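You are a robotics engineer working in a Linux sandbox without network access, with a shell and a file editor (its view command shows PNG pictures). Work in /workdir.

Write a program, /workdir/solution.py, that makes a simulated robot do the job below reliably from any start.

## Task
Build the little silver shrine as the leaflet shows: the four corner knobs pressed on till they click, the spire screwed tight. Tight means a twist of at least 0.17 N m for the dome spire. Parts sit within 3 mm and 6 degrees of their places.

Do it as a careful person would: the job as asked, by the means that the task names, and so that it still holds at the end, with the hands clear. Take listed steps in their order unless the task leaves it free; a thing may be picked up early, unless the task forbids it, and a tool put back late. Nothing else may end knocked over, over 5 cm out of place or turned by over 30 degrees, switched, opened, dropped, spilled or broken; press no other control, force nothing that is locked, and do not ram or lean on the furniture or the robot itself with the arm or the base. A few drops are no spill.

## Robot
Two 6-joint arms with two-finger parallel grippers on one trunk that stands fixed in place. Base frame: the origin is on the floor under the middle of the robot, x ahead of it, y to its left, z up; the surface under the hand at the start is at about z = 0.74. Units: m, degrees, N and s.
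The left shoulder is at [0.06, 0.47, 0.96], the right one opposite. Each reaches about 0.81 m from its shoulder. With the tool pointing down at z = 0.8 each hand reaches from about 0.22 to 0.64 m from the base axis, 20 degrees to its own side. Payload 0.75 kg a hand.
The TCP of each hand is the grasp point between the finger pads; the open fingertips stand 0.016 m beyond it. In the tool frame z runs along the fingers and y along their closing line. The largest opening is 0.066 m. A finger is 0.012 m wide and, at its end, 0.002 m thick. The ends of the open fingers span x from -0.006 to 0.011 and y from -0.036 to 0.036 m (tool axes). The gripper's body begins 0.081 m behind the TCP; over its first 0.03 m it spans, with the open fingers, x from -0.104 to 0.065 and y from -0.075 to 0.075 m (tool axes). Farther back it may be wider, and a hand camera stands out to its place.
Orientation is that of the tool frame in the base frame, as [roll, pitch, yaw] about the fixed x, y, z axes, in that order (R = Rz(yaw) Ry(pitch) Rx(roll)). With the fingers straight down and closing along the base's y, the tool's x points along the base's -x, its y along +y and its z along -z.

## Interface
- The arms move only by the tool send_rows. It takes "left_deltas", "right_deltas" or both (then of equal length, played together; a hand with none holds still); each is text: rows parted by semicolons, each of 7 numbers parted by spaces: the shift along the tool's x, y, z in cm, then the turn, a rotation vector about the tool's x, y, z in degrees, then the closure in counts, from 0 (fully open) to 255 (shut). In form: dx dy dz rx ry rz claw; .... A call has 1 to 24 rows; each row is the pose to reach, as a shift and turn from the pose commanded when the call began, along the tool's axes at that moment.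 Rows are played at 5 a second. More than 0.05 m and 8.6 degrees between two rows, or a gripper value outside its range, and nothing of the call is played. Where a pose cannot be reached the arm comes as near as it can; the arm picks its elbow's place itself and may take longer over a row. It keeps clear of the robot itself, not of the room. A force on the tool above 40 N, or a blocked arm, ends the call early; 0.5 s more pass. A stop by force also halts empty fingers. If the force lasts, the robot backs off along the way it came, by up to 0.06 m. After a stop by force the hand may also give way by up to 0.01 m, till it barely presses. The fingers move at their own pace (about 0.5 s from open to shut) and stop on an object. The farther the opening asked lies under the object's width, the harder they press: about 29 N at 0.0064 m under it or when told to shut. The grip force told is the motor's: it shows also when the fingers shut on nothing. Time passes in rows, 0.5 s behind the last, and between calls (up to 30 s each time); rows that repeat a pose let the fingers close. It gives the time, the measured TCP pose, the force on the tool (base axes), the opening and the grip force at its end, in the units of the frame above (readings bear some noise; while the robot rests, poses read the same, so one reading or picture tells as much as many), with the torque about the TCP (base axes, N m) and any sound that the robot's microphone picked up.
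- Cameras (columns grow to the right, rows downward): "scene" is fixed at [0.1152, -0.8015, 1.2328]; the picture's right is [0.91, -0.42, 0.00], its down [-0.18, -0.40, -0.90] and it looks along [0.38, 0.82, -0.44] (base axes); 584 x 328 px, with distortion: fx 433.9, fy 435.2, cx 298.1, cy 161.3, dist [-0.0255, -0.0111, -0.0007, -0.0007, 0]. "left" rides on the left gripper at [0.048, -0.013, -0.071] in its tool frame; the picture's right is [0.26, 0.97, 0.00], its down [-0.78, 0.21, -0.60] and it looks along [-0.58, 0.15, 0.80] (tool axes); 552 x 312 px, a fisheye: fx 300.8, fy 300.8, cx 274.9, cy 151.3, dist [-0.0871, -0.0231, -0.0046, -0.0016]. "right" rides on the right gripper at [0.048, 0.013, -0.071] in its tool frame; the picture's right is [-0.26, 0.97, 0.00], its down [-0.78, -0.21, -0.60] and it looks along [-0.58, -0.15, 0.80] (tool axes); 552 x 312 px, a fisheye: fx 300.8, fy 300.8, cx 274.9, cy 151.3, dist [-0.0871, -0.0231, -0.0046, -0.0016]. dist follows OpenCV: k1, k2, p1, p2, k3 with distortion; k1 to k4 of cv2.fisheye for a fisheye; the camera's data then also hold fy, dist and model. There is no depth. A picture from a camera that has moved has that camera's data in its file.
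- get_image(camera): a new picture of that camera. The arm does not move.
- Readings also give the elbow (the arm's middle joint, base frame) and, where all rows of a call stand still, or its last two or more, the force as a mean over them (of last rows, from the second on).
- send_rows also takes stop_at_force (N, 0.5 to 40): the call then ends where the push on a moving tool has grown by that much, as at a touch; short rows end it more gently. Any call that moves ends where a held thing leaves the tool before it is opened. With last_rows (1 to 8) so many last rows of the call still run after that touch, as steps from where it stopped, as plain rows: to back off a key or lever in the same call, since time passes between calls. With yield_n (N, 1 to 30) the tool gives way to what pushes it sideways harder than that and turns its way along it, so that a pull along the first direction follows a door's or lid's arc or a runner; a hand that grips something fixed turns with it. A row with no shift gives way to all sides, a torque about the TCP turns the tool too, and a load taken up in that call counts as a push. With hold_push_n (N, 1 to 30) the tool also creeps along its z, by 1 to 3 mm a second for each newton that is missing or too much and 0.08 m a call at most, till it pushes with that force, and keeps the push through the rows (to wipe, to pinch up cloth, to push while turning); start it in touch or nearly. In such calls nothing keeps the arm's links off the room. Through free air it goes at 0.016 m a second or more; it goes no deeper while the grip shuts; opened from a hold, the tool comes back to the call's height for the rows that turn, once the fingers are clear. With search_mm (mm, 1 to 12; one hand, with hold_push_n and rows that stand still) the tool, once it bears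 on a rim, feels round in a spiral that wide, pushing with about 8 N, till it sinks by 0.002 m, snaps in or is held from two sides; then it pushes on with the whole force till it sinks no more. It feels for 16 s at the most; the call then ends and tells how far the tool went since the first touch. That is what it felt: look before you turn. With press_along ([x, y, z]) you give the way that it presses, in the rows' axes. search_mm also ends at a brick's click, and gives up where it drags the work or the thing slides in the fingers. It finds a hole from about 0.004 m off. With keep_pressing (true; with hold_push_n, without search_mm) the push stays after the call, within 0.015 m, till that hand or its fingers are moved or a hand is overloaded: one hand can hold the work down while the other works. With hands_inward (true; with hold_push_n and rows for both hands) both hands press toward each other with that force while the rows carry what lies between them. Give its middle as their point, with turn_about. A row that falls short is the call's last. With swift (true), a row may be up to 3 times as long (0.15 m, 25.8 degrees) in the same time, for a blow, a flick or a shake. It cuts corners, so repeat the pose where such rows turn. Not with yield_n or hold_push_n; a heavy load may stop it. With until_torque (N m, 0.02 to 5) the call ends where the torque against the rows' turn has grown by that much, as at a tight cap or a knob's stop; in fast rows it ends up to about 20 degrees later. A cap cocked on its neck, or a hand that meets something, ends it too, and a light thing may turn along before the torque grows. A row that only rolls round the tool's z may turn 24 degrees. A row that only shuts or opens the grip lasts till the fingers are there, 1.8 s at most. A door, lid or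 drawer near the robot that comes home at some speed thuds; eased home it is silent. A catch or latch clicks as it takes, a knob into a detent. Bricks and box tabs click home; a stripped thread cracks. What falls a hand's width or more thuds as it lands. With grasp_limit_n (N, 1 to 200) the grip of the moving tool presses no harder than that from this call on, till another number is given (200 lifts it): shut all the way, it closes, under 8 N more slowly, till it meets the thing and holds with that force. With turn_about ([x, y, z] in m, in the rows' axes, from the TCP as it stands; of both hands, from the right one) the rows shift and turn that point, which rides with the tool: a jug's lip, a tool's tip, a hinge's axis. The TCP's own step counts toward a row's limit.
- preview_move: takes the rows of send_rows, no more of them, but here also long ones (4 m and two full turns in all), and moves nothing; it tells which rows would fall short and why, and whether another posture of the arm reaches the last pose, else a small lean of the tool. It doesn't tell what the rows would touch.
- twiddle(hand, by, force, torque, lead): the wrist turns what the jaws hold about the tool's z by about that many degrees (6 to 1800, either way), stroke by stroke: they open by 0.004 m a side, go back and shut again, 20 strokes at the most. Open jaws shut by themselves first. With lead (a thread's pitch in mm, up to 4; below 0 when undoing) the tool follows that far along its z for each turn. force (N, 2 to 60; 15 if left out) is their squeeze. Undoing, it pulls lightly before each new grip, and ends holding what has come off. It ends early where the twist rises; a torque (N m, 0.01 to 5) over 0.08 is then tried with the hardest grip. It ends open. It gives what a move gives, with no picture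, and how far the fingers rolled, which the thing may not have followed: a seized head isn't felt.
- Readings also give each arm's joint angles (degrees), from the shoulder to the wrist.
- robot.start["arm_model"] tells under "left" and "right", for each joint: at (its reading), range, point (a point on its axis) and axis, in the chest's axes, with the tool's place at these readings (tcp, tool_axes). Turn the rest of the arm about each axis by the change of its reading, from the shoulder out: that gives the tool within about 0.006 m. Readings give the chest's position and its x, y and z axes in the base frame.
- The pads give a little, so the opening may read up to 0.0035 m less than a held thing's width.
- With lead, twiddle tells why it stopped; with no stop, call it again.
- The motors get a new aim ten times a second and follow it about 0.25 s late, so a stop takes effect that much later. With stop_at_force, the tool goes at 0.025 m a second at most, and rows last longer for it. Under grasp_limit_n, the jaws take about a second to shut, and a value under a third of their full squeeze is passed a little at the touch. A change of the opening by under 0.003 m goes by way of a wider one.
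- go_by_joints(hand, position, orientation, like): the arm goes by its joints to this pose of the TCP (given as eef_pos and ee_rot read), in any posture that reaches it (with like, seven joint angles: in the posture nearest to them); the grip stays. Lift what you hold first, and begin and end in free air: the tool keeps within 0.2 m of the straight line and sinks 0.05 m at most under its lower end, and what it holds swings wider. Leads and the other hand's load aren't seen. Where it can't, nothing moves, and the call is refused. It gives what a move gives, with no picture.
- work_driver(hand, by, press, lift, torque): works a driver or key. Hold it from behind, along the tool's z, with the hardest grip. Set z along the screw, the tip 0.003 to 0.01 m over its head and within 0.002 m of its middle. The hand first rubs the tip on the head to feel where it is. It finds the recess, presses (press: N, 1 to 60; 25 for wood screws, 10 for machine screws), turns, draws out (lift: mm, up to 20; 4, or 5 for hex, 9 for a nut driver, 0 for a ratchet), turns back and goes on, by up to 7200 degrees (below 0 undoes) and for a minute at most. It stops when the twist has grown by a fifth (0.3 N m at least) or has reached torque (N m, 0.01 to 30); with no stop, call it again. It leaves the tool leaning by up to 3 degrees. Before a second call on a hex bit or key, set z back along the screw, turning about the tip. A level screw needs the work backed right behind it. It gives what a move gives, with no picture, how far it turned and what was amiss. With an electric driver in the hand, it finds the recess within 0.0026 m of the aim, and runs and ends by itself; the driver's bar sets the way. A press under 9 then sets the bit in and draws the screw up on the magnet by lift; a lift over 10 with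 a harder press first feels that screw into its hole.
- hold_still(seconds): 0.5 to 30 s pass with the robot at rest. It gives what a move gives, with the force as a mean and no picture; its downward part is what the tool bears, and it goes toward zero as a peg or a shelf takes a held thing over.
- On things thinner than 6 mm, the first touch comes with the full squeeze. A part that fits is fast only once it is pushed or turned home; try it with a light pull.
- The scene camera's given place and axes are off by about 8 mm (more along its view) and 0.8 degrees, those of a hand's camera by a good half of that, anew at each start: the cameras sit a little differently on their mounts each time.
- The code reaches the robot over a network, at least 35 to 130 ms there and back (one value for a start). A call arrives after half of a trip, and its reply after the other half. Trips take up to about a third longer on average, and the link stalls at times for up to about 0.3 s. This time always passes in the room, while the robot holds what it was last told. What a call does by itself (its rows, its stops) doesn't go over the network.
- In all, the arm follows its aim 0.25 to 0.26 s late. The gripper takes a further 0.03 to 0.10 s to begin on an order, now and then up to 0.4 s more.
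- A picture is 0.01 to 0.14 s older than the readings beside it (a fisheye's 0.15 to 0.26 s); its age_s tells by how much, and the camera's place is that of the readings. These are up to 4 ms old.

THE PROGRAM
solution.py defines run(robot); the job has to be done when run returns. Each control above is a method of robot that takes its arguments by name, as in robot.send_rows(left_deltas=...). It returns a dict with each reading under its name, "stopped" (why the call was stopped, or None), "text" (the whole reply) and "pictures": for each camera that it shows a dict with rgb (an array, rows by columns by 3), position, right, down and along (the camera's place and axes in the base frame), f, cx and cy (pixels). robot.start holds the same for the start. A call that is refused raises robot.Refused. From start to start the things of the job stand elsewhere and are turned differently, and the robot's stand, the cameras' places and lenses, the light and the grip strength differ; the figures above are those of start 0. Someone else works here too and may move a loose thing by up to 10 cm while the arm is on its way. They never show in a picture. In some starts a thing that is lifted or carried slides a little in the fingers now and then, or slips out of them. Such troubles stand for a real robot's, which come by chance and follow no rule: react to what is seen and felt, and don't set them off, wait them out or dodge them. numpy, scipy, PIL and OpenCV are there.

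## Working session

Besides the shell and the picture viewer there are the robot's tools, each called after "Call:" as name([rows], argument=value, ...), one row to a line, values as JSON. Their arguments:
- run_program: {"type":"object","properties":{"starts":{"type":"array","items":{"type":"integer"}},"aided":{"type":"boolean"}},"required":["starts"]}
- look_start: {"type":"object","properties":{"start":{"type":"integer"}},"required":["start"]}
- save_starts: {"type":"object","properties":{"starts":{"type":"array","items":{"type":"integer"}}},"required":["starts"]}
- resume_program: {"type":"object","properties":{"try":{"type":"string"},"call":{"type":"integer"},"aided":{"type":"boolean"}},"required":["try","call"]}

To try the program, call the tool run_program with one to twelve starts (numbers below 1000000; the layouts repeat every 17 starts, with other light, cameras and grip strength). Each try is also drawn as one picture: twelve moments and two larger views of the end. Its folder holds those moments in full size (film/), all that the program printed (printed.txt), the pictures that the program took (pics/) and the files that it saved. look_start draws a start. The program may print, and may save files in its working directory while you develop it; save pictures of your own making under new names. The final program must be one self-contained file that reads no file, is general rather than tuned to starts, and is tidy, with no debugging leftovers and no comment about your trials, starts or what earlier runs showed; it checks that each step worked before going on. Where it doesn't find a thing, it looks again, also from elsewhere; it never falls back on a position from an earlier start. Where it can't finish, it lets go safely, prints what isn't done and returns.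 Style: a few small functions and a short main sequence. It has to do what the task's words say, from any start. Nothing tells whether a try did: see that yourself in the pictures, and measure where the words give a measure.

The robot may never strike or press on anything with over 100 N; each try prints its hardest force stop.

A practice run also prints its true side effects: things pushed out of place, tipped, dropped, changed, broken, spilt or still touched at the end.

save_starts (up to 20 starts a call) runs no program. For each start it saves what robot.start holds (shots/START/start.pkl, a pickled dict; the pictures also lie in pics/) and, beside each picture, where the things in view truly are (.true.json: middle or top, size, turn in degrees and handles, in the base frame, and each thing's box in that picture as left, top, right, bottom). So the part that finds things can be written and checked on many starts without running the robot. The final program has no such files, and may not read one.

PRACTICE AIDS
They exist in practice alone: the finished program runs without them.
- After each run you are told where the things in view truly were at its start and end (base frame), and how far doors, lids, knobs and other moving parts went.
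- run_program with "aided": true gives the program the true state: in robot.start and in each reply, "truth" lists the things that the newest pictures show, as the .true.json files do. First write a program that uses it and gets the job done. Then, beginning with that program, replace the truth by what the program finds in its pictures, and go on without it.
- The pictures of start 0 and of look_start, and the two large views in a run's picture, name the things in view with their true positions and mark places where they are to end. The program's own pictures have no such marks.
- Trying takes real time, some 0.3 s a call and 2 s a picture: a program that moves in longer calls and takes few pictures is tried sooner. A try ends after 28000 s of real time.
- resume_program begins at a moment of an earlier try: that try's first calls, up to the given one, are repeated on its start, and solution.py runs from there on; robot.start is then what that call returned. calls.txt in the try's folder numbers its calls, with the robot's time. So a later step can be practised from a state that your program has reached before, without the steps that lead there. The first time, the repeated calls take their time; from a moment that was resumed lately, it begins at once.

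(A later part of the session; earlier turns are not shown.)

```bash
cd /workdir; cat src/k_handling.py
```

```text
# ---------------------------------------------------------------- handling

def see_loose(bench, part, picture):
    """Puts a loose part's pose right by a close picture, trying the like ways in which it may rest."""
    def fit_from(guess):
        upright, lying = guess[2, 2] > 0.998, guess[2, 2] < 0.5
        turns = (1, 1, 3) if upright else (3, 3, 12) if lying else (8, 8, 3)
        fit = Fit(picture, kind.shape, guess, slack(6, 6, 2, *turns), 20, screens=bench.screens(part))
        return (fit.score + 0.05 * upright) * min(1, fit.seen / 0.4), fit.pose

    kind = part.kind
    others = [pose for pose in rests(bench, kind, part.middle) if not kind.holder
              and pose[:3, 2] @ part.pose[:3, 2] > 0.7 and (kind.round or abs(pose[:3, 0] @ part.pose[:3, 0]) > 0.995)]
    score, pose = max(map(fit_from, [part.pose] + others), key=lambda entry: entry[0])
    if score < 0.4:
        raise Trouble(f"the {kind.name} is not where it was")
    part.pose = pose


def see_base(bench, base, picture, again=False):
    """Puts the pose of the shrine or of a holder right by a picture, if it is in view."""
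    guess, spreads, reach = ((base.pose, slack(1, 1, 1, 0.4, 0.4, 0.6), 0) if again else
                             (righted(base.pose), slack(4, 4, 2, 0.7, 0.7, 2), 12))
    fit = Fit(picture, base.kind.shape, guess, spreads, reach, screens=bench.screens(base))
    if fit.seen > 0.08 and fit.score > 0.3:
        bench.update(base, fit.pose)
    elif fit.seen > 0.2:
        raise Trouble(f"the {base.kind.name} is not where it was")


def see_held(arm, picture):
    """Finds how the part sits in the fingers, where it may have slid down or swung."""
    def fit_from(guess, *spreads, **options):
        covariance = slack(*spreads, about=arm.grasp.pads, pose=guess)
        return Fit(picture, arm.load.kind.shape, guess, covariance, camera=arm.mount, **options)

    best = fit_from(arm.hold, 1.5, 0.7, 1.5, 0.7, 2, 1)
    if best.score < 0.55:
        down, pads = -arm.tool[2, :3] * [1, 0, 1], arm.grasp.pads
        guesses = [shift(pads + slip * MM * down) @ turn(swing * DEG * Y) @ shift(-pads) @ arm.hold
                   for slip, swing in ((0, 0), (-4, 0), (4, 0), (8, 0), (12, 0), (0, -10), (0, 10))]
        slid = max((fit_from(guess, 3, 1, 3, 1.5, 6, 2, reach=10, spreads=(6, 4, 3, 2, 1.3, 1.1)) for guess in guesses),
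                   key=lambda fit: fit.score)
        best = slid if slid.score > max(0.25, best.score) + 0.15 else best
    if best.score > 0.3:
        arm.hold = best.pose
    arm.load.pose = arm.tool @ arm.hold


def take_hold(arm, part, grasp):
    """Brings the open fingers down on both sides of a part, and shuts them."""
    goal = part.pose @ grasp.entry
    place = apply(goal, grasp.pads)
    arm.slide(backed(goal, 0.02), raised(goal, 0.007))
    arm.line_up(grasp.pads, place)
    for height in (2.5 * MM, 0):
        arm.dip(grasp.pads, place[2] + height)
    miss = apply(inverse(arm.tool) @ part.pose, grasp.point) - grasp.pads
    arm.lean(0)
    arm.set_opening(0)
    if not grasp.fits(arm.opening):
        raise Trouble(f"the fingers missed the {part.kind.name}")
    arm.load, arm.grasp, arm.hold = part, grasp, shift(miss * [1, 0, 1]) @ inverse(grasp.tool)


def lift(arm):
    """Raises the held part clear of its holder or of the ground."""
    part, height = arm.load, arm.load.at[2] + 0.018
    for _ in range(4):
        arm.lean(0)
        if arm.joints_for(arm.tool)[2] < 55 * DEG:
            arm.heave(arm.hold[:3, 3], 0.016)
        else:
            arm.slide(raised(arm.tool, 0.024), pace=0.006)
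        if not arm.grasp.fits(arm.opening):
            raise Trouble(f"the {part.kind.name} slipped out")
        if part.at[2] > height:
            return
    arm.load = None
    raise Trouble(f"the {part.kind.name} is stuck")


def pick(bench, move):
    """Lifts a part, unless it turns out to lie otherwise than the move was planned for."""
    arm, part, believed = move.arm, move.part, move.part.pose
    arm.preset(move.grasp.wide)
    travel(bench, arm, backed(part.pose @ move.grasp.entry, HOVER))
    see_loose(bench, part, arm.look())
    change = step_to(believed, part.pose)
    if length(change[:3]) > 8 * MM or length(change[3:]) > 8 * DEG:
        return False
    take_hold(arm, part, move.grasp)
    lift(arm)
    see_held(arm, arm.look())
    return True


def best_spin(bench, arm, part, grasp, goal):
    """The part's handiest spin at the goal, as it sits in the fingers or else as it was meant to."""
    for tool in (inverse(arm.hold), grasp.tool) if arm.load else (grasp.tool,):
        costs = put_costs(bench, arm, Grasp(part.kind, tool, grasp.pads), goal, bench.others(part))
        costs = costs if part.kind.round else costs[::12]
        if costs.min() < np.inf:
            return SPINS[costs.argmin() * 24 // len(costs)]
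    raise Trouble(f"there is no room to set the {part.kind.name} down")


def release(bench, arm):
    """Opens the fingers as far as there is room, and draws them back."""
    part, grasp = arm.load, arm.grasp
    arm.load = None
    arm.lean(1.5, grasp.pads)
    roomy = bench.gaps(arm.tool, grasp.wide, bench.others(part))[0].min() > 2 * MM
    arm.set_opening(grasp.wide if roomy else grasp.ajar)
    arm.slide(backed(arm.tool, 0.025), arm.within_reach(backed(arm.tool, HOVER)))


def put_down(bench, arm, pose):
    """Stands the held part on the board."""
    part = arm.load
    travel(bench, arm, raised(pose @ inverse(arm.hold), 0.03))
    see_held(arm, arm.look())
    goal = pose @ inverse(arm.hold)
    arm.slide(raised(goal, 0.005))
    arm.dip(arm.grasp.pads, apply(goal, arm.grasp.pads)[2] - MM)
    arm.lean(3, arm.grasp.pads)
    pose = shift((part.at - pose[:3, 3]) * [1, 1, 0]) @ pose
    release(bench, arm)
    part.pose = pose


def sink(arm, seat, feelers):
    """Lowers the held part to its seat, touching down a little aside where it does not go in; tells whether it got there."""
    def gap():
        return arm.load.at[2] - seat[2, 3]

    depth, foot = arm.load.kind.depth, arm.hold[:3, 3]
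    for aside in feelers:
        entry = shift(aside + depth * Z) @ seat
        if gap() < depth + 4 * MM:
            arm.slide(raised(entry, 6 * MM) @ inverse(arm.hold), pace=0.004)
        arm.line_up(foot, entry[:3, 3])
        arm.dip(foot, entry[2, 3] - 4 * MM)
        before = np.inf
        while 2 * MM < gap() < before - 1.5 * MM:
            before = gap()
            arm.feel_down(before - MM)
        if gap() < min(depth / 2, 5 * MM):
            arm.lean(5, foot)
            return length(arm.load.at - seat[:3, 3]) < 7 * MM
    return False


def click(arm, snaps):
    """Presses the held knob, harder and harder, till more than so many snaps have been heard; tells whether they were."""
    for force in (8, 11, 15):
        if arm.sounds.count("snap") == snaps:
            arm.lean(force, arm.hold[:3, 3])
    return arm.sounds.count("snap") > snaps


def set_in(bench, arm, base, place):
    """Fits the held part to its place on the shrine or on a holder."""
    def above(height):
        return raised(base.pose @ place, kind.depth + height) @ inverse(arm.hold)

    kind, snaps = arm.load.kind, arm.sounds.count("snap")
    travel(bench, arm, above(0.025))
    for radius in (1.8, 2.4, 3.2):
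        for height in (0.009, None):
            picture = arm.look()
            see_held(arm, picture)
            see_base(bench, base, picture, again=not height)
            if height:
                arm.slide(above(height))
        feelers = np.vstack([0 * Z, ring(radius * MM, 0, corners=6)[[0, 3, 1, 4, 2, 5]]])
        if sink(arm, base.pose @ place, feelers) and (kind is not KNOB or click(arm, snaps)):
            return
        arm.slide(raised(arm.tool, above(0.006)[2, 3] - arm.tool[2, 3]), arm.within_reach(above(0.025)), pace=0.005)
    raise Trouble(f"the {kind.name} would not go in")


def see_built(bench, part, picture):
    """The fit of a part of the shrine in a picture."""
    see_base(bench, bench.top, picture)
    return Fit(picture, part.kind.shape, part.pose, slack(2, 2, 1.5, 1.5, 1.5, 2), 10, screens=bench.screens(part))


def check_seated(bench, arm, part):
    """Makes sure that a part stands in its place on the shrine, from other sides too if need be."""
    for picture in chain([arm.look()], circle(bench, arm, part.middle)):
        fit = see_built(bench, part, picture)
        if fit.score > 0.4 and fit.seen > 0.2:
            return
    bench.parts.remove(part)
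    raise Trouble(f"the {part.kind.name} is not in its place")


def carry_out(bench, move):
    """Takes a part to its goal: a place on the shrine, a holder or a spot on the board."""
    arm, part, goal = move.arm, move.part, move.goal
    base = goal.base
    place = goal.pose if base is None else inverse(base.pose) @ goal.pose
    if part.kind is ROOF and base:
        spin = best_spin(bench, arm, part, move.grasp, goal)
        travel(bench, arm, raised(goal.pose @ spin @ move.grasp.tool, ROOF.depth + 0.01))
        see_base(bench, base, arm.look())
    if not pick(bench, move):
        return
    place = place @ best_spin(bench, arm, part, move.grasp, goal)
    if base is None:
        return put_down(bench, arm, place)
    set_in(bench, arm, base, place)
    release(bench, arm)
    part.pose = base.pose @ place
    if base.place is not None:
        part.place = base.place @ place
        check_seated(bench, arm, part)


def draw_near(bench):
    """Drags the plinth by its centre pin to where the hand can reach the top of the shrine."""
    plinth, place = bench.plinth, CENTRE_PIN.places[0]
    move = plan_drag(bench, Part(CENTRE_PIN, plinth.pose @ place))
    if move is not NO_MOVE:
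        arm, grasp = move.arm, move.grasp
        arm.preset(grasp.wide)
        travel(bench, arm, backed(move.part.pose @ grasp.entry, HOVER))
        see_base(bench, plinth, arm.look())
        move.part.pose = plinth.pose @ place
        take_hold(arm, move.part, grasp)
        arm.slide(shift((move.goal.pose[:3, 3] - move.part.at) * [1, 1, 0]) @ arm.tool, pace=0.006)
        bench.update(plinth, shift((move.part.at - apply(plinth.pose, place[:3, 3])) * [1, 1, 0]) @ plinth.pose)
        release(bench, arm)
        plinth.pose = sight_plinth([*circle(bench, arm, plinth.middle)], [plinth.pose])[0]


def press_again(bench, knob):
    """Takes hold of a knob on its pin and presses it."""
    arm = bench.builder
    move = plan_move(bench, arm, knob, [Goal(knob.pose)], bench.others(knob), KNOB.lean)
    if move is NO_MOVE:
        raise Trouble("a corner knob cannot be reached")
    arm.preset(move.grasp.wide)
    travel(bench, arm, backed(knob.pose @ move.grasp.tool, 0.025))
    fit, snaps = see_built(bench, knob, arm.look()), arm.sounds.count("snap")
    take_hold(arm, Part(KNOB, fit.pose if fit.score > 0.4 else knob.pose, knob.place), move.grasp)
    click(arm, snaps)
    release(bench, arm)


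def click_knobs(bench):
    """Presses the knobs once more, in turn, while any has popped off again."""
    knobs = bench.built(KNOB)
    for knob in knobs * 2:
        if bench.clicked() < len(knobs):
            press_again(bench, knob)
    if bench.clicked() < len(knobs):
        raise Trouble("a corner knob would not click")


def roll(arm, angle, pace, **options):
    """Turns the last joint alone to an angle, by pace a row; tells why it was stopped, if it was."""
    if arm.aim is None:
        arm.take_aim()
    turns = np.linspace(0, angle - arm.aim[5], int(abs(angle - arm.aim[5]) / pace) + 2)[1:]
    return arm.send([arm.aim + by * ROLL for by in turns], **options)


def centre_on_spire(bench, arm, spire):
    """A grasp whose turning axis is the spire's, found from two opposite views; the hand ends above it."""
    pads = 10 * MM * Z
    tool = shift(SPIRE.grip_height * Z) @ turn(np.pi * Y) @ shift(-pads)
    q = arm.joints_for(righted(spire.pose) @ tool)
    arm.preset(Grasp(SPIRE, tool, pads).wide)
    travel(bench, arm, backed(arm.true_pose(q + (STROKE - q[5]) * ROLL), 0.02))
    places = []
    for angle in (STROKE, -STROKE):
        roll(arm, angle, 20 * DEG)
        arm.play([arm.aim])
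        fit = Fit(arm.look(), SPIRE.shape, righted(spire.pose), slack(3, 3, 2, 0.5, 0.5, 1), 15)
        if fit.score < 0.4:
            raise Trouble("the spire is not on its stud")
        places.append(fit.pose[:3, 3])
    spire.pose = shift(np.mean(places, 0) - spire.at) @ righted(spire.pose)
    q = arm.joints_for(spire.pose @ tool)
    return Grasp(SPIRE, inverse(spire.pose) @ arm.true_pose(q + (-STROKE - q[5]) * ROLL), pads)


def screw_tight(bench):
    """Runs the spire down in strokes of the last joint till it stops, then tightens it slowly."""
    def lean(force):
        arm.lean(force, q=np.where(SHOULDER + ROLL, arm.q, centred))

    arm, spire = bench.builder, bench.built(SPIRE)[0]
    grasp = centre_on_spire(bench, arm, spire)
    take_hold(arm, spire, grasp)
    arm.load, seated, centred = None, False, arm.q
    for _ in range(20):
        lean(9 if seated else 2)
        if seated:
            bench.tight = bool(roll(arm, arm.q[5] + 66 * DEG, 3 * DEG, until_torque=TIGHT))
        else:
            seated = bool(roll(arm, STROKE, 8 * DEG, until_torque=0.08))
        lean(0)
        arm.set_opening(grasp.wide)
        if bench.tight:
            break
        roll(arm, -STROKE, 20 * DEG)
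        arm.play([arm.aim])
        arm.set_opening(0)
    arm.set_opening(FULL_OPENING)
    arm.slide(backed(arm.tool, 0.02), arm.within_reach(backed(arm.tool, 0.06)))
    if not bench.tight:
        raise Trouble("the spire would not get tight")
```

```bash
cd /workdir; cat src/l_main.py; cat hook.py
```

```text
# --------------------------------------------------------------------- job

def build(bench):
    """Goes through the leaflet's steps that are still open."""
    if not bench.built(SEAT) and bench.builder.distance(bench.plinth.at) > FARTHEST_PLINTH:
        draw_near(bench)
    for kind in LEAFLET:
        for _ in range(6 * len(kind.places)):
            if bench.open_places(kind):
                carry_out(bench, next_move(bench, kind))
        if bench.open_places(kind):
            raise Trouble(f"the {kind.name} was not fitted")
        click_knobs(bench)
    if not bench.tight:
        screw_tight(bench)
    click_knobs(bench)


def let_go(bench, arm):
    """Frees a hand after a trouble: what it still holds is set down, and it backs away."""
    part = arm.load
    if part and part.place is None and arm.grasp.fits(arm.opening):
        arm.slide(arm.within_reach(raised(arm.tool, 0.025)))
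        for goal in resting_places(bench, part):
            with suppress(Trouble):
                spin = best_spin(bench, arm, part, arm.grasp, goal)
                if goal.base is None:
                    return put_down(bench, arm, goal.pose @ spin)
                set_in(bench, arm, goal.base, spin)
                return release(bench, arm)
    arm.load = None
    arm.set_opening(arm.opening + 0.012)
    arm.slide(arm.within_reach(backed(arm.tool, HOVER)))


def run(robot):
    bench = Bench(robot)
    for _ in range(8):
        try:
            take_stock(bench)
            build(bench)
            break
        except (Trouble, robot.Refused) as trouble:
            print("Trouble:", trouble)
            for arm in list(bench.unparked):
                with suppress(Trouble, robot.Refused):
                    let_go(bench, arm)
    for arm in bench.arms:
        with suppress(Trouble, robot.Refused):
            park(bench, arm)
    missing = [kind.name for kind in LEAFLET if len(bench.built(kind)) < len(kind.places)]
    missing += ["clicking the knobs"] * (bench.clicked() < 4) + ["tightening the spire"] * (not bench.tight)
    print("Not done: " + ", ".join(missing) if missing else "The shrine is built.")

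# ---- development only
import pickle, time, sys, traceback, functools
np.set_printoptions(precision=2, suppress=True, linewidth=220)
LOG = []; DEV = open('dev.txt', 'w'); U6 = np.repeat([MM, DEG], 3); STATE = dict(truth=[], t=0, n=0, quiet=0)
KINDS = {k.name.split()[-1]: k for k in LARGEST_FIRST}
SHAPES = {id(k.shape): k.name for k in LARGEST_FIRST + [RING_HOLDER, PANEL.holder, RAILING.holder]}
def say(*a): print('[%d]' % STATE['n'], *a, file=DEV, flush=True)
def vec(T): return np.r_[T[:3,3]/MM, turn_of(T)/DEG]
def extra(r): return [l for l in r['text'].split('\n') if l and not l.startswith(('left_','right_','chest','time_s','left j','right j','truth','stops so far','stopped in'))]
def tag(name, **kw): LOG.append(dict(call='tag', name=name, n=STATE['n'], **kw))
def slim(r, n):
    r = dict(r); r['pictures'] = {k: dict(v) for k, v in r.get('pictures', {}).items()}
    for k, v in r['pictures'].items(): cv2.imwrite('p%04d_%s.png' % (n, k), np.asarray(v.pop('rgb'), np.uint8)[..., ::-1])
    return r
class Tap:
    def __init__(s, robot): s.robot = robot; s.start = robot.start; s.Refused = robot.Refused; LOG.append(dict(call='start', n=0, reply=slim(robot.start, 0)))
    def __getattr__(s, name):
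        def call(**kw):
            STATE['n'] += 1; n = STATE['n']
            r = getattr(s.robot, name)(**kw); LOG.append(dict(call=name, n=n, args=kw, reply=slim(r, n)))
            if 'truth' in r and name == 'get_image': STATE['truth'] = r['truth']
            if 'time_s' in r: STATE['t'] = r['time_s']; STATE['reply'] = r
            e = extra(r)
            if name != 'get_image' and (e or r.get('stopped')): say('      #', name, r.get('stopped'), e)
            return r
        return call
def force(arm): return np.array(STATE['reply'][arm.side + '_contact_force'])
def twist(arm): return np.array(STATE['reply'][arm.side + '_wrist_torque'])
def true_of(kind, near):
    T = [t for t in STATE['truth'] if KINDS.get(t['name'].split()[-1]) is kind]
    if T: t = min(T, key=lambda t: length(np.array(t['centre']) - near)); return 'TRUE %s y%s t%s' % (t['centre'], t['yaw'], t['tilt'])
    return ''
def wrap(name, before=None, after=None, owner=None):
    f = getattr(owner, name) if owner else globals()[name]
    @functools.wraps(f)
    def g(*a, **k):
        c = before(*a, **k) if before else None; t = time.process_time()
        try: r = f(*a, **k)
        except Exception as e:
            if not getattr(e, 'said', 0): say('!! in', name, repr(e)); e.said = 1; isinstance(e, Trouble) or say(traceback.format_exc())
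            raise
        STATE['dt'] = time.process_time() - t
        if after: after(r, c, *a, **k)
        return r
    setattr(owner, name, g) if owner else globals().__setitem__(name, g)
def _looked(p, c, self):
    LOG[-1].update(side=self.side, q=self.q, opening=self.opening, offsets=self.offsets, base=self.base_error, mount=self.mount); p.n = STATE['n']
wrap('look', after=_looked, owner=Arm)
_Fit = Fit
class Fit(_Fit):
    def __init__(s, picture, shape, guess, *a, **k):
        _Fit.__init__(s, picture, shape, guess, *a, **k); who = sys._getframe(1).f_code.co_name
        if who not in ('<listcomp>', 'sight_plinth'):
            tag('fit', who=who, kind=SHAPES.get(id(shape)), guess=guess, pose=s.pose, pic=getattr(picture, 'n', 0), score=s.score, seen=s.seen)
            say('    %s %s %.2f %.2f' % (who, SHAPES.get(id(shape)), s.score, s.seen), step_to(guess, s.pose)/U6)
def snapshot(bench):
    key = lambda k: [PANEL.holder, RAILING.holder, RING_HOLDER].index(k)
    return dict(n=STATE['n'], parts=[(p.kind.name, p.pose, p.place) for p in bench.parts], holders=[(key(h.kind), h.pose) for h in bench.holders], board=bench.board, easel=bench.easel, surveys=bench.surveys,
                unparked=[a.side for a in bench.unparked], arms=[(a.shoulder, a.offsets, a.base_error, a.mount, a.claw, a.aim, a.sounds) for a in bench.arms])
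def checkpoint(bench, label): tag('checkpoint', label=label, state=snapshot(bench))
def _stock(r, c, bench):
    say('STOCK t=%.0f cpu %.0f' % (STATE['t'], STATE['dt']), len(bench.parts), 'board', bench.board.ravel()/MM, 'easel', bench.easel*[1, 1000])
    for a in bench.arms: say('  ', a.side, a.offsets/DEG, a.base_error/MM, step_to(nominal_mount(a.sign), a.mount)/U6)
    for p in bench.parts: say('  ', p.kind.name, apply(p.pose, (p.kind.low + p.kind.high)/2).round(3).tolist(), 'tilt %.0f yaw %.0f' % (np.arccos(p.pose[2,2].clip(-1, 1))/DEG, np.arctan2(p.pose[1,0], p.pose[0,0])/DEG), 'built' if p.place is not None else '')
class Enough(Exception): pass
def _before_stock(b):
    STATE['stocks'] = STATE.get('stocks', 0) + 1; checkpoint(b, 'stock')
    if STATE['stocks'] > MOST_STOCKS: raise Enough()
    tag('survey')
MOST_STOCKS = 3
wrap('take_stock', before=_before_stock, after=_stock)
wrap('sight_plinth', after=lambda r, c, *a: say('  plinth', vec(r[0]), np.array([f.score for p, f in r[1]])))
def _move(bench, m):
    checkpoint(bench, m.part.kind.name); T = m.part.pose @ m.grasp.tool
    say('== %s %s %s from' % (m.part.kind.name, m.arm.side, 'down' if m.goal.base is None else 'onto ' + m.goal.base.kind.name), (m.part.at/MM).round(), 'to', (m.goal.pose[:3,3]/MM).round(), 'cost %.1f skew %.0f lean %.0f/%.0f t=%.0f cpu %.0f' % (m.cost, m.grasp.skew/DEG, np.arccos(-m.grasp.tool[2,2])/DEG, np.arccos(min(1, -T[2,2]))/DEG, STATE['t'], STATE['dt']))
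wrap('next_move'); wrap('carry_out', before=_move); wrap('set_in'); wrap('pick'); wrap('see_base'); wrap('best_spin'); wrap('click_knobs')
wrap('see_loose', after=lambda r, c, b, part, p: say('  loose', apply(part.pose, (part.kind.low + part.kind.high)/2).round(3).tolist(), true_of(part.kind, part.at)))
wrap('see_held', after=lambda r, c, arm, p: say('  held at', apply(arm.hold, arm.grasp.point)/MM, 'open %.1f' % (arm.opening/MM)))
wrap('take_hold', before=lambda arm, part, g: part.pose @ g.entry, after=lambda r, c, arm, part, g: say('  shut %.1f' % (arm.opening/MM), step_to(c, arm.tool)/U6, force(arm)))
def _gap(name):
    def f(r, c, arm, *a, **k):
        if 'seat' in STATE and arm.load: say('    ' + name, (arm.load.at - STATE['seat'][:3,3])/MM, turn_of(arm.load.pose @ inverse(STATE['seat']))/DEG, force(arm))
    return f
for _n in ('line_up', 'dip', 'slide', 'feel_down', 'lean'): wrap(_n, after=_gap(_n), owner=Arm)
def _sink(arm, seat, f): STATE['seat'] = seat; _gap('start')(0, 0, arm)
wrap('sink', before=_sink, after=lambda r, c, arm, seat, f: say('  sink', r))
wrap('release', before=lambda b, a: STATE.pop('seat', 0)); wrap('let_go', before=lambda b, a: (STATE.pop('seat', 0), say('LET GO')))
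wrap('check_seated', after=lambda r, c, b, arm, part: say('  seated', apply(part.pose, (part.kind.low + part.kind.high)/2).round(3).tolist(), true_of(part.kind, part.at), true_of(PLINTH, part.at)))
wrap('screw_tight', before=lambda b: (checkpoint(b, 'screw'), say('== screw t=%.0f' % STATE['t'])))
wrap('roll', after=lambda r, c, arm, *a, **k: say('  roll', '%.1f' % (arm.q[5]/DEG), arm.tool[:3,3]/MM, force(arm), twist(arm), 'open %.1f' % (arm.opening/MM), k))
wrap('draw_near', before=lambda b: say('== drag', vec(b.plinth.pose)), after=lambda r, c, b: say('  dragged', vec(b.plinth.pose), b.builder.distance(b.plinth.at), true_of(PLINTH, b.plinth.at)))
wrap('lift', before=lambda arm: arm.load.pose, after=lambda r, c, arm: say('  lifted', step_to(c, arm.load.pose)/U6))
wrap('heave', before=lambda arm, *a: arm.load.pose, after=lambda r, c, arm, *a: say('  heave', step_to(c, arm.load.pose)/U6, force(arm), 'open %.1f' % (arm.opening/MM)), owner=Arm)
wrap('press_again', before=lambda b, p: say('== regrip', p.kind.name))
_plan_way = plan_way
def plan_way(bench, arm, goal):
    try: return _plan_way(bench, arm, goal)
    except Trouble:
        say('!! no way'); tag('noway', state=snapshot(bench), side=arm.side, q=arm.q, hold=arm.hold, load=arm.load and bench.parts.index(arm.load), goal=goal, opening=arm.opening); raise
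def restore(bench, st):
    bench.parts = [Part(KINDS[n.split()[-1]], np.array(p), None if pl is None else np.array(pl)) for n, p, pl in st['parts']]
    bench.holders = [Part([PANEL.holder, RAILING.holder, RING_HOLDER][k], np.array(p)) for k, p in st['holders']]
    bench.board, bench.easel, bench.surveys = np.array(st['board']), np.array(st['easel']), st['surveys']; bench.unparked = [a for a in bench.arms if a.side in st['unparked']]
    for a, (sh, off, be, mo, claw, aim, sounds) in zip(bench.arms, st['arms']):
        a.shoulder, a.offsets, a.base_error, a.mount, a.claw, a.aim, a.sounds = np.array(sh), np.array(off), np.array(be), np.array(mo), claw, None if aim is None else np.array(aim), sounds
_run = run
def run(robot):
    t = time.process_time()
    try: _run(Tap(robot))
    except Enough: print('dev stop')
    finally:
        print('cpu', round(time.process_time() - t), 'calls', STATE['n'], 't', STATE['t']); say('END t=%.0f' % STATE['t']); pickle.dump(LOG, open('log.pkl', 'wb'))
```

```bash
cd /workdir; cat src/a_geometry.py src/b_shapes.py src/c_vision.py
```

```text
"""Builds the little silver shrine with two arms, guided by the hand cameras."""
from collections import namedtuple
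from contextlib import suppress
from itertools import chain
from math import acos, atan2, cos, hypot, sin

import cv2
import numpy as np
from scipy.optimize import least_squares
from scipy.spatial import ConvexHull, cKDTree
from scipy.spatial.transform import Rotation

MM = 1e-3
DEG = np.pi / 180
X, Y, Z = np.eye(3)
TRAY_TOP = 0.752
TABLE_TOP = 0.740


class Trouble(Exception):
    """A step did not work."""


# ---------------------------------------------------------------- geometry
# A pose is a 4 x 4 matrix. Lengths are in m, except in the parts' drawings (mm).

def turn(vector):
    pose = np.eye(4)
    pose[:3, :3] = cv2.Rodrigues(np.asarray(vector, float))[0]
    return pose


def shift(vector):
    pose = np.eye(4)
    pose[:3, 3] = vector
    return pose


def turn_of(pose):
    return Rotation.from_matrix(pose[:3, :3]).as_rotvec()


def inverse(pose):
    return np.linalg.inv(pose)


def apply(pose, points):
    return points @ pose[:3, :3].T + pose[:3, 3]


def length(vectors):
    return np.linalg.norm(vectors, axis=-1)


def unit(vectors):
    return vectors / (length(vectors)[..., None] + 1e-12)


def nudge(pose, step):
    """The pose shifted by step[:3] and turned about its origin by step[3:]."""
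    moved = turn(step[3:]) @ pose
    moved[:3, 3] = pose[:3, 3] + step[:3]
    return moved


def step_to(start, goal):
    """The step that nudges start onto goal."""
    return np.r_[goal[:3, 3] - start[:3, 3], turn_of(goal @ inverse(start))]


def pointing_down(yaw, lean=0.0, toward=0.0):
    """A tool orientation whose fingertips lean out in the compass direction toward."""
    axis = np.array([np.sin(toward), -np.cos(toward), 0])
    return turn(lean * axis) @ turn(yaw * Z) @ turn(np.pi * Y)


def backed(tool, distance):
    return tool @ shift(-distance * Z)


def raised(pose, height):
    return shift(height * Z) @ pose


def righted(pose, share=0.0):
    """The pose turned about its origin till only that share of its z axis's tilt is left."""
    axis = np.cross(pose[:3, 2], np.sign(pose[2, 2]) * Z)
    return nudge(pose, np.r_[0, 0, 0, (1 - share) * np.arcsin(min(1, length(axis))) * unit(axis)])


def slack(*spreads, about=None, pose=None):
    """How far a pose may be off: three shifts (mm) and three turns (degrees), the turns about a point if one is given."""
    lever = np.eye(6)
    if about is not None:
        lever[:3, 3:] = np.cross(np.eye(3), pose[:3, 3] - about).T
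    return lever @ np.diag((np.array(spreads) * np.repeat([MM, DEG], 3)) ** 2) @ lever.T

# ------------------------------------------------------------------ shapes

def ring(radius, z, x=0, y=0, corners=24):
    angles = np.arange(corners) * 2 * np.pi / corners
    return np.c_[x + radius * np.cos(angles), y + radius * np.sin(angles), np.full(corners, z)]


def rectangle(half_x, half_y, z, x=0, y=0):
    return np.array([[-1, -1, 0], [1, -1, 0], [1, 1, 0], [-1, 1, 0]]) * [half_x, half_y, 0] + [x, y, z]


def block(half_x, half_y, low, high, x=0, y=0):
    return np.vstack([rectangle(half_x, half_y, z, x, y) for z in (low, high)])


def lathe(*profile, x=0, y=0):
    return np.vstack([ring(radius, z, x, y) for radius, z in profile])


def plate(half_thickness, *profile):
    return np.array([[side * half, face * half_thickness, z]
                     for half, z in profile for side in (-1, 1) for face in (-1, 1)])


def hull_edges(points):
    """The edges of a convex solid, each with the normals of its two faces."""
    hull = ConvexHull(points)
    normals = hull.equations[:, :3]
    for face, corners in enumerate(hull.simplices):
        for corner, other in enumerate(hull.neighbors[face]):
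            if other > face and normals[face] @ normals[other] < 0.99999:
                yield *points[np.delete(corners, corner)], normals[face], normals[other]


class Shape:
    """Convex solids, and marks on their top faces, sampled along their edges."""

    def __init__(self, colour, solids, marks=(), spacing=1.5, creases=False):
        self.colour, self.spacing, self.creases = colour, spacing, creases
        self.solids = [np.asarray(points, float) * MM for points in solids]
        self.planes = [np.unique(ConvexHull(points).equations.round(6), axis=0) for points in self.solids]
        edges = [(*edge, False) for points in self.solids for edge in hull_edges(points)]
        edges += [(a * MM, b * MM, Z, Z, True) for loop in marks for a, b in zip(loop, np.roll(loop, 1, 0))]
        samples = []
        for a, b, first, second, mark in edges:
            span = length(b - a) / (spacing * MM)
            count = max(1, round(span))
            for share in (np.arange(count) + 0.5) / count:
                sharp = mark or (creases and first @ second < 0.85)
                samples.append((a + share * (b - a), unit(b - a), first, second, sharp, span / count))
        self.points, self.along, self.first, self.second, self.sharp, self.weight = map(np.array, zip(*samples))
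        self.cloud = self.points[np.unique((self.points / (3 * MM)).round(), axis=0, return_index=True)[1]]

    def gap(self, points):
        """How far, at least, each point is from the shape; below zero, it is inside."""
        return np.min([(planes[:, :3] @ points.T + planes[:, 3:]).max(0) for planes in self.planes], 0)

    def crossing(self, eye, points):
        """Which sight lines meet the shape before their point, and which behind it."""
        before, behind = np.zeros((2, len(points)), bool)
        for planes in self.planes:
            height = points @ planes[:, :3].T + planes[:, 3] + 0.1 * MM
            slope = (eye - points) @ planes[:, :3].T + 1e-15
            reach = -height / slope
            enter = np.where(slope < 0, reach, -np.inf).max(1)
            leave = np.where(slope > 0, reach, 1).min(1)
            before |= np.maximum(enter, 0) < leave
            behind |= enter < np.minimum(leave, 0)
        return before, behind

    def edges_seen(self, eye):
        """The samples that show as edges from the eye, and which of them are outline."""
        sight = eye - self.points
        first, second = (sight * self.first).sum(1) > 0, (sight * self.second).sum(1) > 0
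        index = np.flatnonzero((first != second) | (self.sharp & first))
        hidden, backed = self.crossing(eye, self.points[index])
        outline = (first != second)[index] & ~backed
        keep = ~hidden & (outline | self.sharp[index] | self.creases)
        return index[keep], outline[keep]


# ------------------------------------------------------------------ vision

def nominal_mount(sign):
    """A hand camera's pose in its tool's frame."""
    axes = np.array([[-0.2565 * sign, 0.9665, 0], [-0.7758, -0.2058 * sign, -0.5965], [-0.5765, -0.153 * sign, 0.8026]])
    pose = shift([0.048, 0.013 * sign, -0.071])
    pose[:3, :3] = Rotation.from_matrix(axes.T).as_matrix()
    return pose


# Sections of a finger in the tool's frame (mm): z, lowest x, highest x, and y from the pad's plane, inner and outer.
FINGER = np.array([[16, -1.8, 8.1, 0.1, 1.9], [-32, -19.2, 17.6, 4.9, 23], [-62, -30, 28, 5, 42]])


def finger_corners(opening, side, sections=FINGER):
    return np.array([[x * MM, side * (opening / 2 + y * MM), z * MM]
                     for z, *rest in sections for x in rest[:2] for y in rest[2:]])


def ramp(values, start, end):
    return np.clip((values - start) / (end - start), 0, 1).astype(np.float32)


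def sample(image, pixels):
    flat = pixels.reshape(len(pixels), -1, 2).astype(np.float32)
    values = cv2.remap(image, flat, None, cv2.INTER_LINEAR, borderMode=cv2.BORDER_REPLICATE)
    return values.reshape(pixels.shape[:-1] + image.shape[2:])


class Picture:
    """A hand camera's picture, with where it was taken and what its pixels are made of."""

    def __init__(self, data, arm):
        self.data, self.arm, self.q, self.opening = data, arm, arm.q, arm.opening
        self.focal = np.array([data["f"], data["fy"]])
        self.centre = np.array([data["cx"], data["cy"]])
        self.distortion = np.r_[data["dist"][::-1], 1]
        self.rgb = np.asarray(data["rgb"], np.float32)
        self.size = np.array(self.rgb.shape[1::-1])
        self.free = self.beside_fingers()
        self.made_of = self.materials()

    @property
    def pose(self):
        return self.arm.true_pose(self.q) @ self.arm.mount

    def project(self, points):
        """The pixels of points given in the camera's frame."""
        radius = length(points[..., :2]) + 1e-12
        angle = np.minimum(np.arctan2(radius, points[..., 2]), 1.25)
        scale = angle * np.polyval(self.distortion, angle ** 2) / radius
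        return points[..., :2] * scale[..., None] * self.focal + self.centre

    def rays(self, pixels):
        """The sight lines of pixels, in the camera's frame."""
        plane = (pixels - self.centre) / self.focal
        angles = np.linspace(0, 1.25, 200)
        angle = np.interp(length(plane), angles * np.polyval(self.distortion, angles ** 2), angles)[..., None]
        return np.concatenate([np.sin(angle) * unit(plane), np.cos(angle)], -1)

    def finger_pixels(self, sections):
        covered = np.zeros(self.rgb.shape[:2], np.uint8)
        for side in (-1, 1):
            for pair in zip(sections, sections[1:]):
                corners = apply(inverse(self.arm.mount), finger_corners(self.opening, side, pair))
                hull = cv2.convexHull((corners[:, :2] / corners[:, 2:].clip(0.004)).astype(np.float32))[:, 0]
                loop = np.vstack([np.linspace(a, b, 12) for a, b in zip(hull, np.roll(hull, -1, 0))])
                cv2.fillPoly(covered, [self.project(np.c_[loop, np.ones(len(loop))]).round().astype(np.int32)], 1)
        return covered

    def beside_fingers(self):
        """One where the picture shows the room, zero on the fingers and around the lens's circle."""
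        free = 1 - cv2.dilate(self.finger_pixels(FINGER), np.ones((7, 7), np.uint8))
        free &= cv2.circle(np.zeros_like(free), self.centre.round().astype(int).tolist(), 268, 1, -1)
        return cv2.copyMakeBorder(free[3:-3, 3:-3], 3, 3, 3, 3, cv2.BORDER_CONSTANT).astype(np.float32)

    def materials(self):
        """How much each pixel looks like each material, with the grey fingers as white balance."""
        smooth = cv2.GaussianBlur(self.rgb, (0, 0), 0.7)
        logs = np.log(smooth + 6)
        warm, yellow, bright = logs[..., 0] - logs[..., 1], logs[..., 1] - logs[..., 2], smooth.max(2)
        fingers = (self.finger_pixels(FINGER[:2]) > 0) & (bright < 80) & (warm > -0.1)
        if fingers.sum() > 500:
            warm, yellow = warm - np.median(warm[fingers]), yellow - np.median(yellow[fingers])
        gold = ramp(yellow, 0.36, 0.62) * ramp(warm, -0.16, -0.04)
        tint = warm + 0.5 * yellow
        grey = np.maximum(ramp(tint, -0.19, -0.11) * ramp(tint, 0.24, 0.14), ramp(smooth.min(2), 205, 230))
        return {"gold": np.maximum(gold, ramp(warm, 0.42, 0.6)), "silver": grey * ramp(bright, 35, 60),
                "wood": ramp(tint, 0.05, 0.2) * (1 - gold), "felt": ramp(warm, -0.2, -0.3), "dark": ramp(bright, 95, 60)}


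class Trace:
    """The edges that a shape at a pose should show in a picture."""

    def __init__(self, picture, camera, shape, pose, screens=(), masked=True):
        self.picture, self.shape, self.view = picture, shape, inverse(camera)
        index, self.outline = shape.edges_seen(apply(inverse(pose), camera[:3, 3]))
        self.points = apply(pose, shape.points[index])
        self.pixels = self.project(self.points)
        along = self.project(self.points + 0.1 * MM * shape.along[index] @ pose[:3, :3].T) - self.pixels
        outward = self.project(self.points + 0.1 * MM * (shape.first + shape.second)[index] @ pose[:3, :3].T)
        self.normals = unit(along[:, ::-1] * [1, -1])
        self.normals *= np.where(((outward - self.pixels) * self.normals).sum(1) < 0, -1, 1)[:, None]
        self.weight = np.minimum(length(along) * 10 * shape.spacing * shape.weight[index] / 3, 1)
        self.whole = self.weight.sum() + 1e-9
        if len(index):
            inside = ((self.pixels > 3) & (self.pixels < picture.size - 4)).all(1)
            self.weight *= inside * (sample(picture.free, self.pixels) if masked else 1)
        for screen, place in screens:
            self.weight *= ~screen.crossing(apply(inverse(place), camera[:3, 3]), apply(inverse(place), self.points))[0]
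        keep = self.weight > 0
        self.points, self.pixels, self.normals, self.outline, self.weight = (
            values[keep] for values in (self.points, self.pixels, self.normals, self.outline, self.weight))

    def project(self, points):
        return self.picture.project(apply(self.view, points))

    def matches(self, spread):
        """How far out along each normal the picture has the edge (pixels), and how clear it is."""
        steps = np.arange(-np.ceil(2.5 * spread) - 3, np.ceil(2.5 * spread) + 3.1, 0.5)
        line = self.pixels[:, None] + steps[:, None] * self.normals[:, None]
        across = self.normals[:, None, ::-1] * [1, -1]
        colours = sum(sample(self.picture.rgb, line + side * across) for side in (-1, 0, 1)) / 3
        material = sample(self.picture.made_of[self.shape.colour], line)
        slope = length(colours[:, 6:-4] - colours[:, 4:-6])
        inner, outer = material[:, :-10], material[:, 10:]
        fitting = np.where(self.outline[:, None], (0.15 + inner) * (1.3 - outer) / 1.5, 0.5)
        fitting *= np.where(self.outline[:, None] & (self.shape.colour == "gold"), inner > outer + 0.2, 1)
        clearness = (slope ** 2 / (slope ** 2 + 10 ** 2) * fitting)[:, 1:-1]
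        peak = (slope[:, 1:-1] >= slope[:, :-2]) & (slope[:, 1:-1] > slope[:, 2:])
        score = peak * clearness * slope[:, 1:-1] ** 0.3 * np.exp(-0.5 * (steps[6:-6] / spread) ** 2)
        rows, best = np.arange(len(score)), score.argmax(1)
        before, top, after = (slope[rows, best + k] for k in range(3))
        offset = steps[6 + best] + 0.25 * (before - after) / np.minimum(before - 2 * top + after, -1e-6)
        return offset, np.minimum(2 * clearness[rows, best], 1) * (score[rows, best] > 0)

    def best_shift(self, reach):
        """The sideways step (pixels) at which the outline best parts the material from the rest."""
        every = np.flatnonzero(self.outline)[::1 + self.outline.sum() // 120]
        if len(every) < 4:
            return np.zeros(2), 0
        steps = np.linspace(-reach, reach, 2 * min(int(reach / 1.5) + 1, 16) + 1)
        shifts = np.stack(np.meshgrid(steps, steps), -1).reshape(-1, 2)
        gap = max(2, steps[1] - steps[0])
        material = cv2.GaussianBlur(self.picture.made_of[self.shape.colour], (0, 0), gap / 2)
        places = self.pixels[every] + shifts[:, None]
        contrast = sample(material, places - gap * self.normals[every]) - sample(material, places + gap * self.normals[every])
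        scores = (contrast * sample(self.picture.free, places)) @ self.weight[every] / self.weight[every].sum()
        best = np.argmax(scores - 0.05 * (length(shifts) / reach) ** 2)
        return shifts[best], scores[best]

    def jacobian(self, origin):
        """How the edges move along their normals as the shape is nudged."""
        motions = [step[:3] + np.cross(step[3:], self.points - origin) for step in np.eye(6)]
        return np.stack([((self.project(self.points + 1e-5 * motion) - self.pixels) * self.normals).sum(1) / 1e-5
                         for motion in motions], 1)


class Fit:
    """A pose that lays a shape's edges on a picture's.

    covariance tells how far the pose may be from the guess; reach is how many pixels aside the shape
    is sought first. score is the share of edges found, seen the share in view.
    """

    def __init__(self, picture, shape, guess, covariance, reach=0, camera=None, spreads=(4, 3, 2, 1.3, 1.1), **options):
        camera = picture.pose if camera is None else camera
        prior = np.linalg.inv(covariance)
        self.pose, self.score, self.seen, self.information = guess, 0, 0, prior
        for count, spread in enumerate(((reach,) if reach else ()) + tuple(spreads)):
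            trace = Trace(picture, camera, shape, self.pose, **options)
            if len(trace.points) < 6:
                self.score = self.seen = 0
                return
            if reach and count == 0:
                offset, clearness, spread = trace.normals @ trace.best_shift(reach)[0], 1, 3
            else:
                offset, clearness = trace.matches(spread)
            jacobian, pull = trace.jacobian(self.pose[:3, 3]), prior @ step_to(self.pose, guess)
            step = np.zeros(6)
            for again in range(4):
                miss = offset - jacobian @ step
                outlier = (miss / (0.6 * spread)) ** 2 * (again > 0)
                weighted = jacobian.T * (trace.weight * clearness / (1 + outlier) ** 2 / spread ** 2)
                self.information = weighted @ jacobian + prior
                step = np.linalg.solve(self.information, weighted @ offset + pull)
            self.pose = nudge(self.pose, step)
        self.score = trace.weight @ (clearness * (abs(miss) < 0.9)) / trace.weight.sum()
        self.seen = trace.weight.sum() / trace.whole
```

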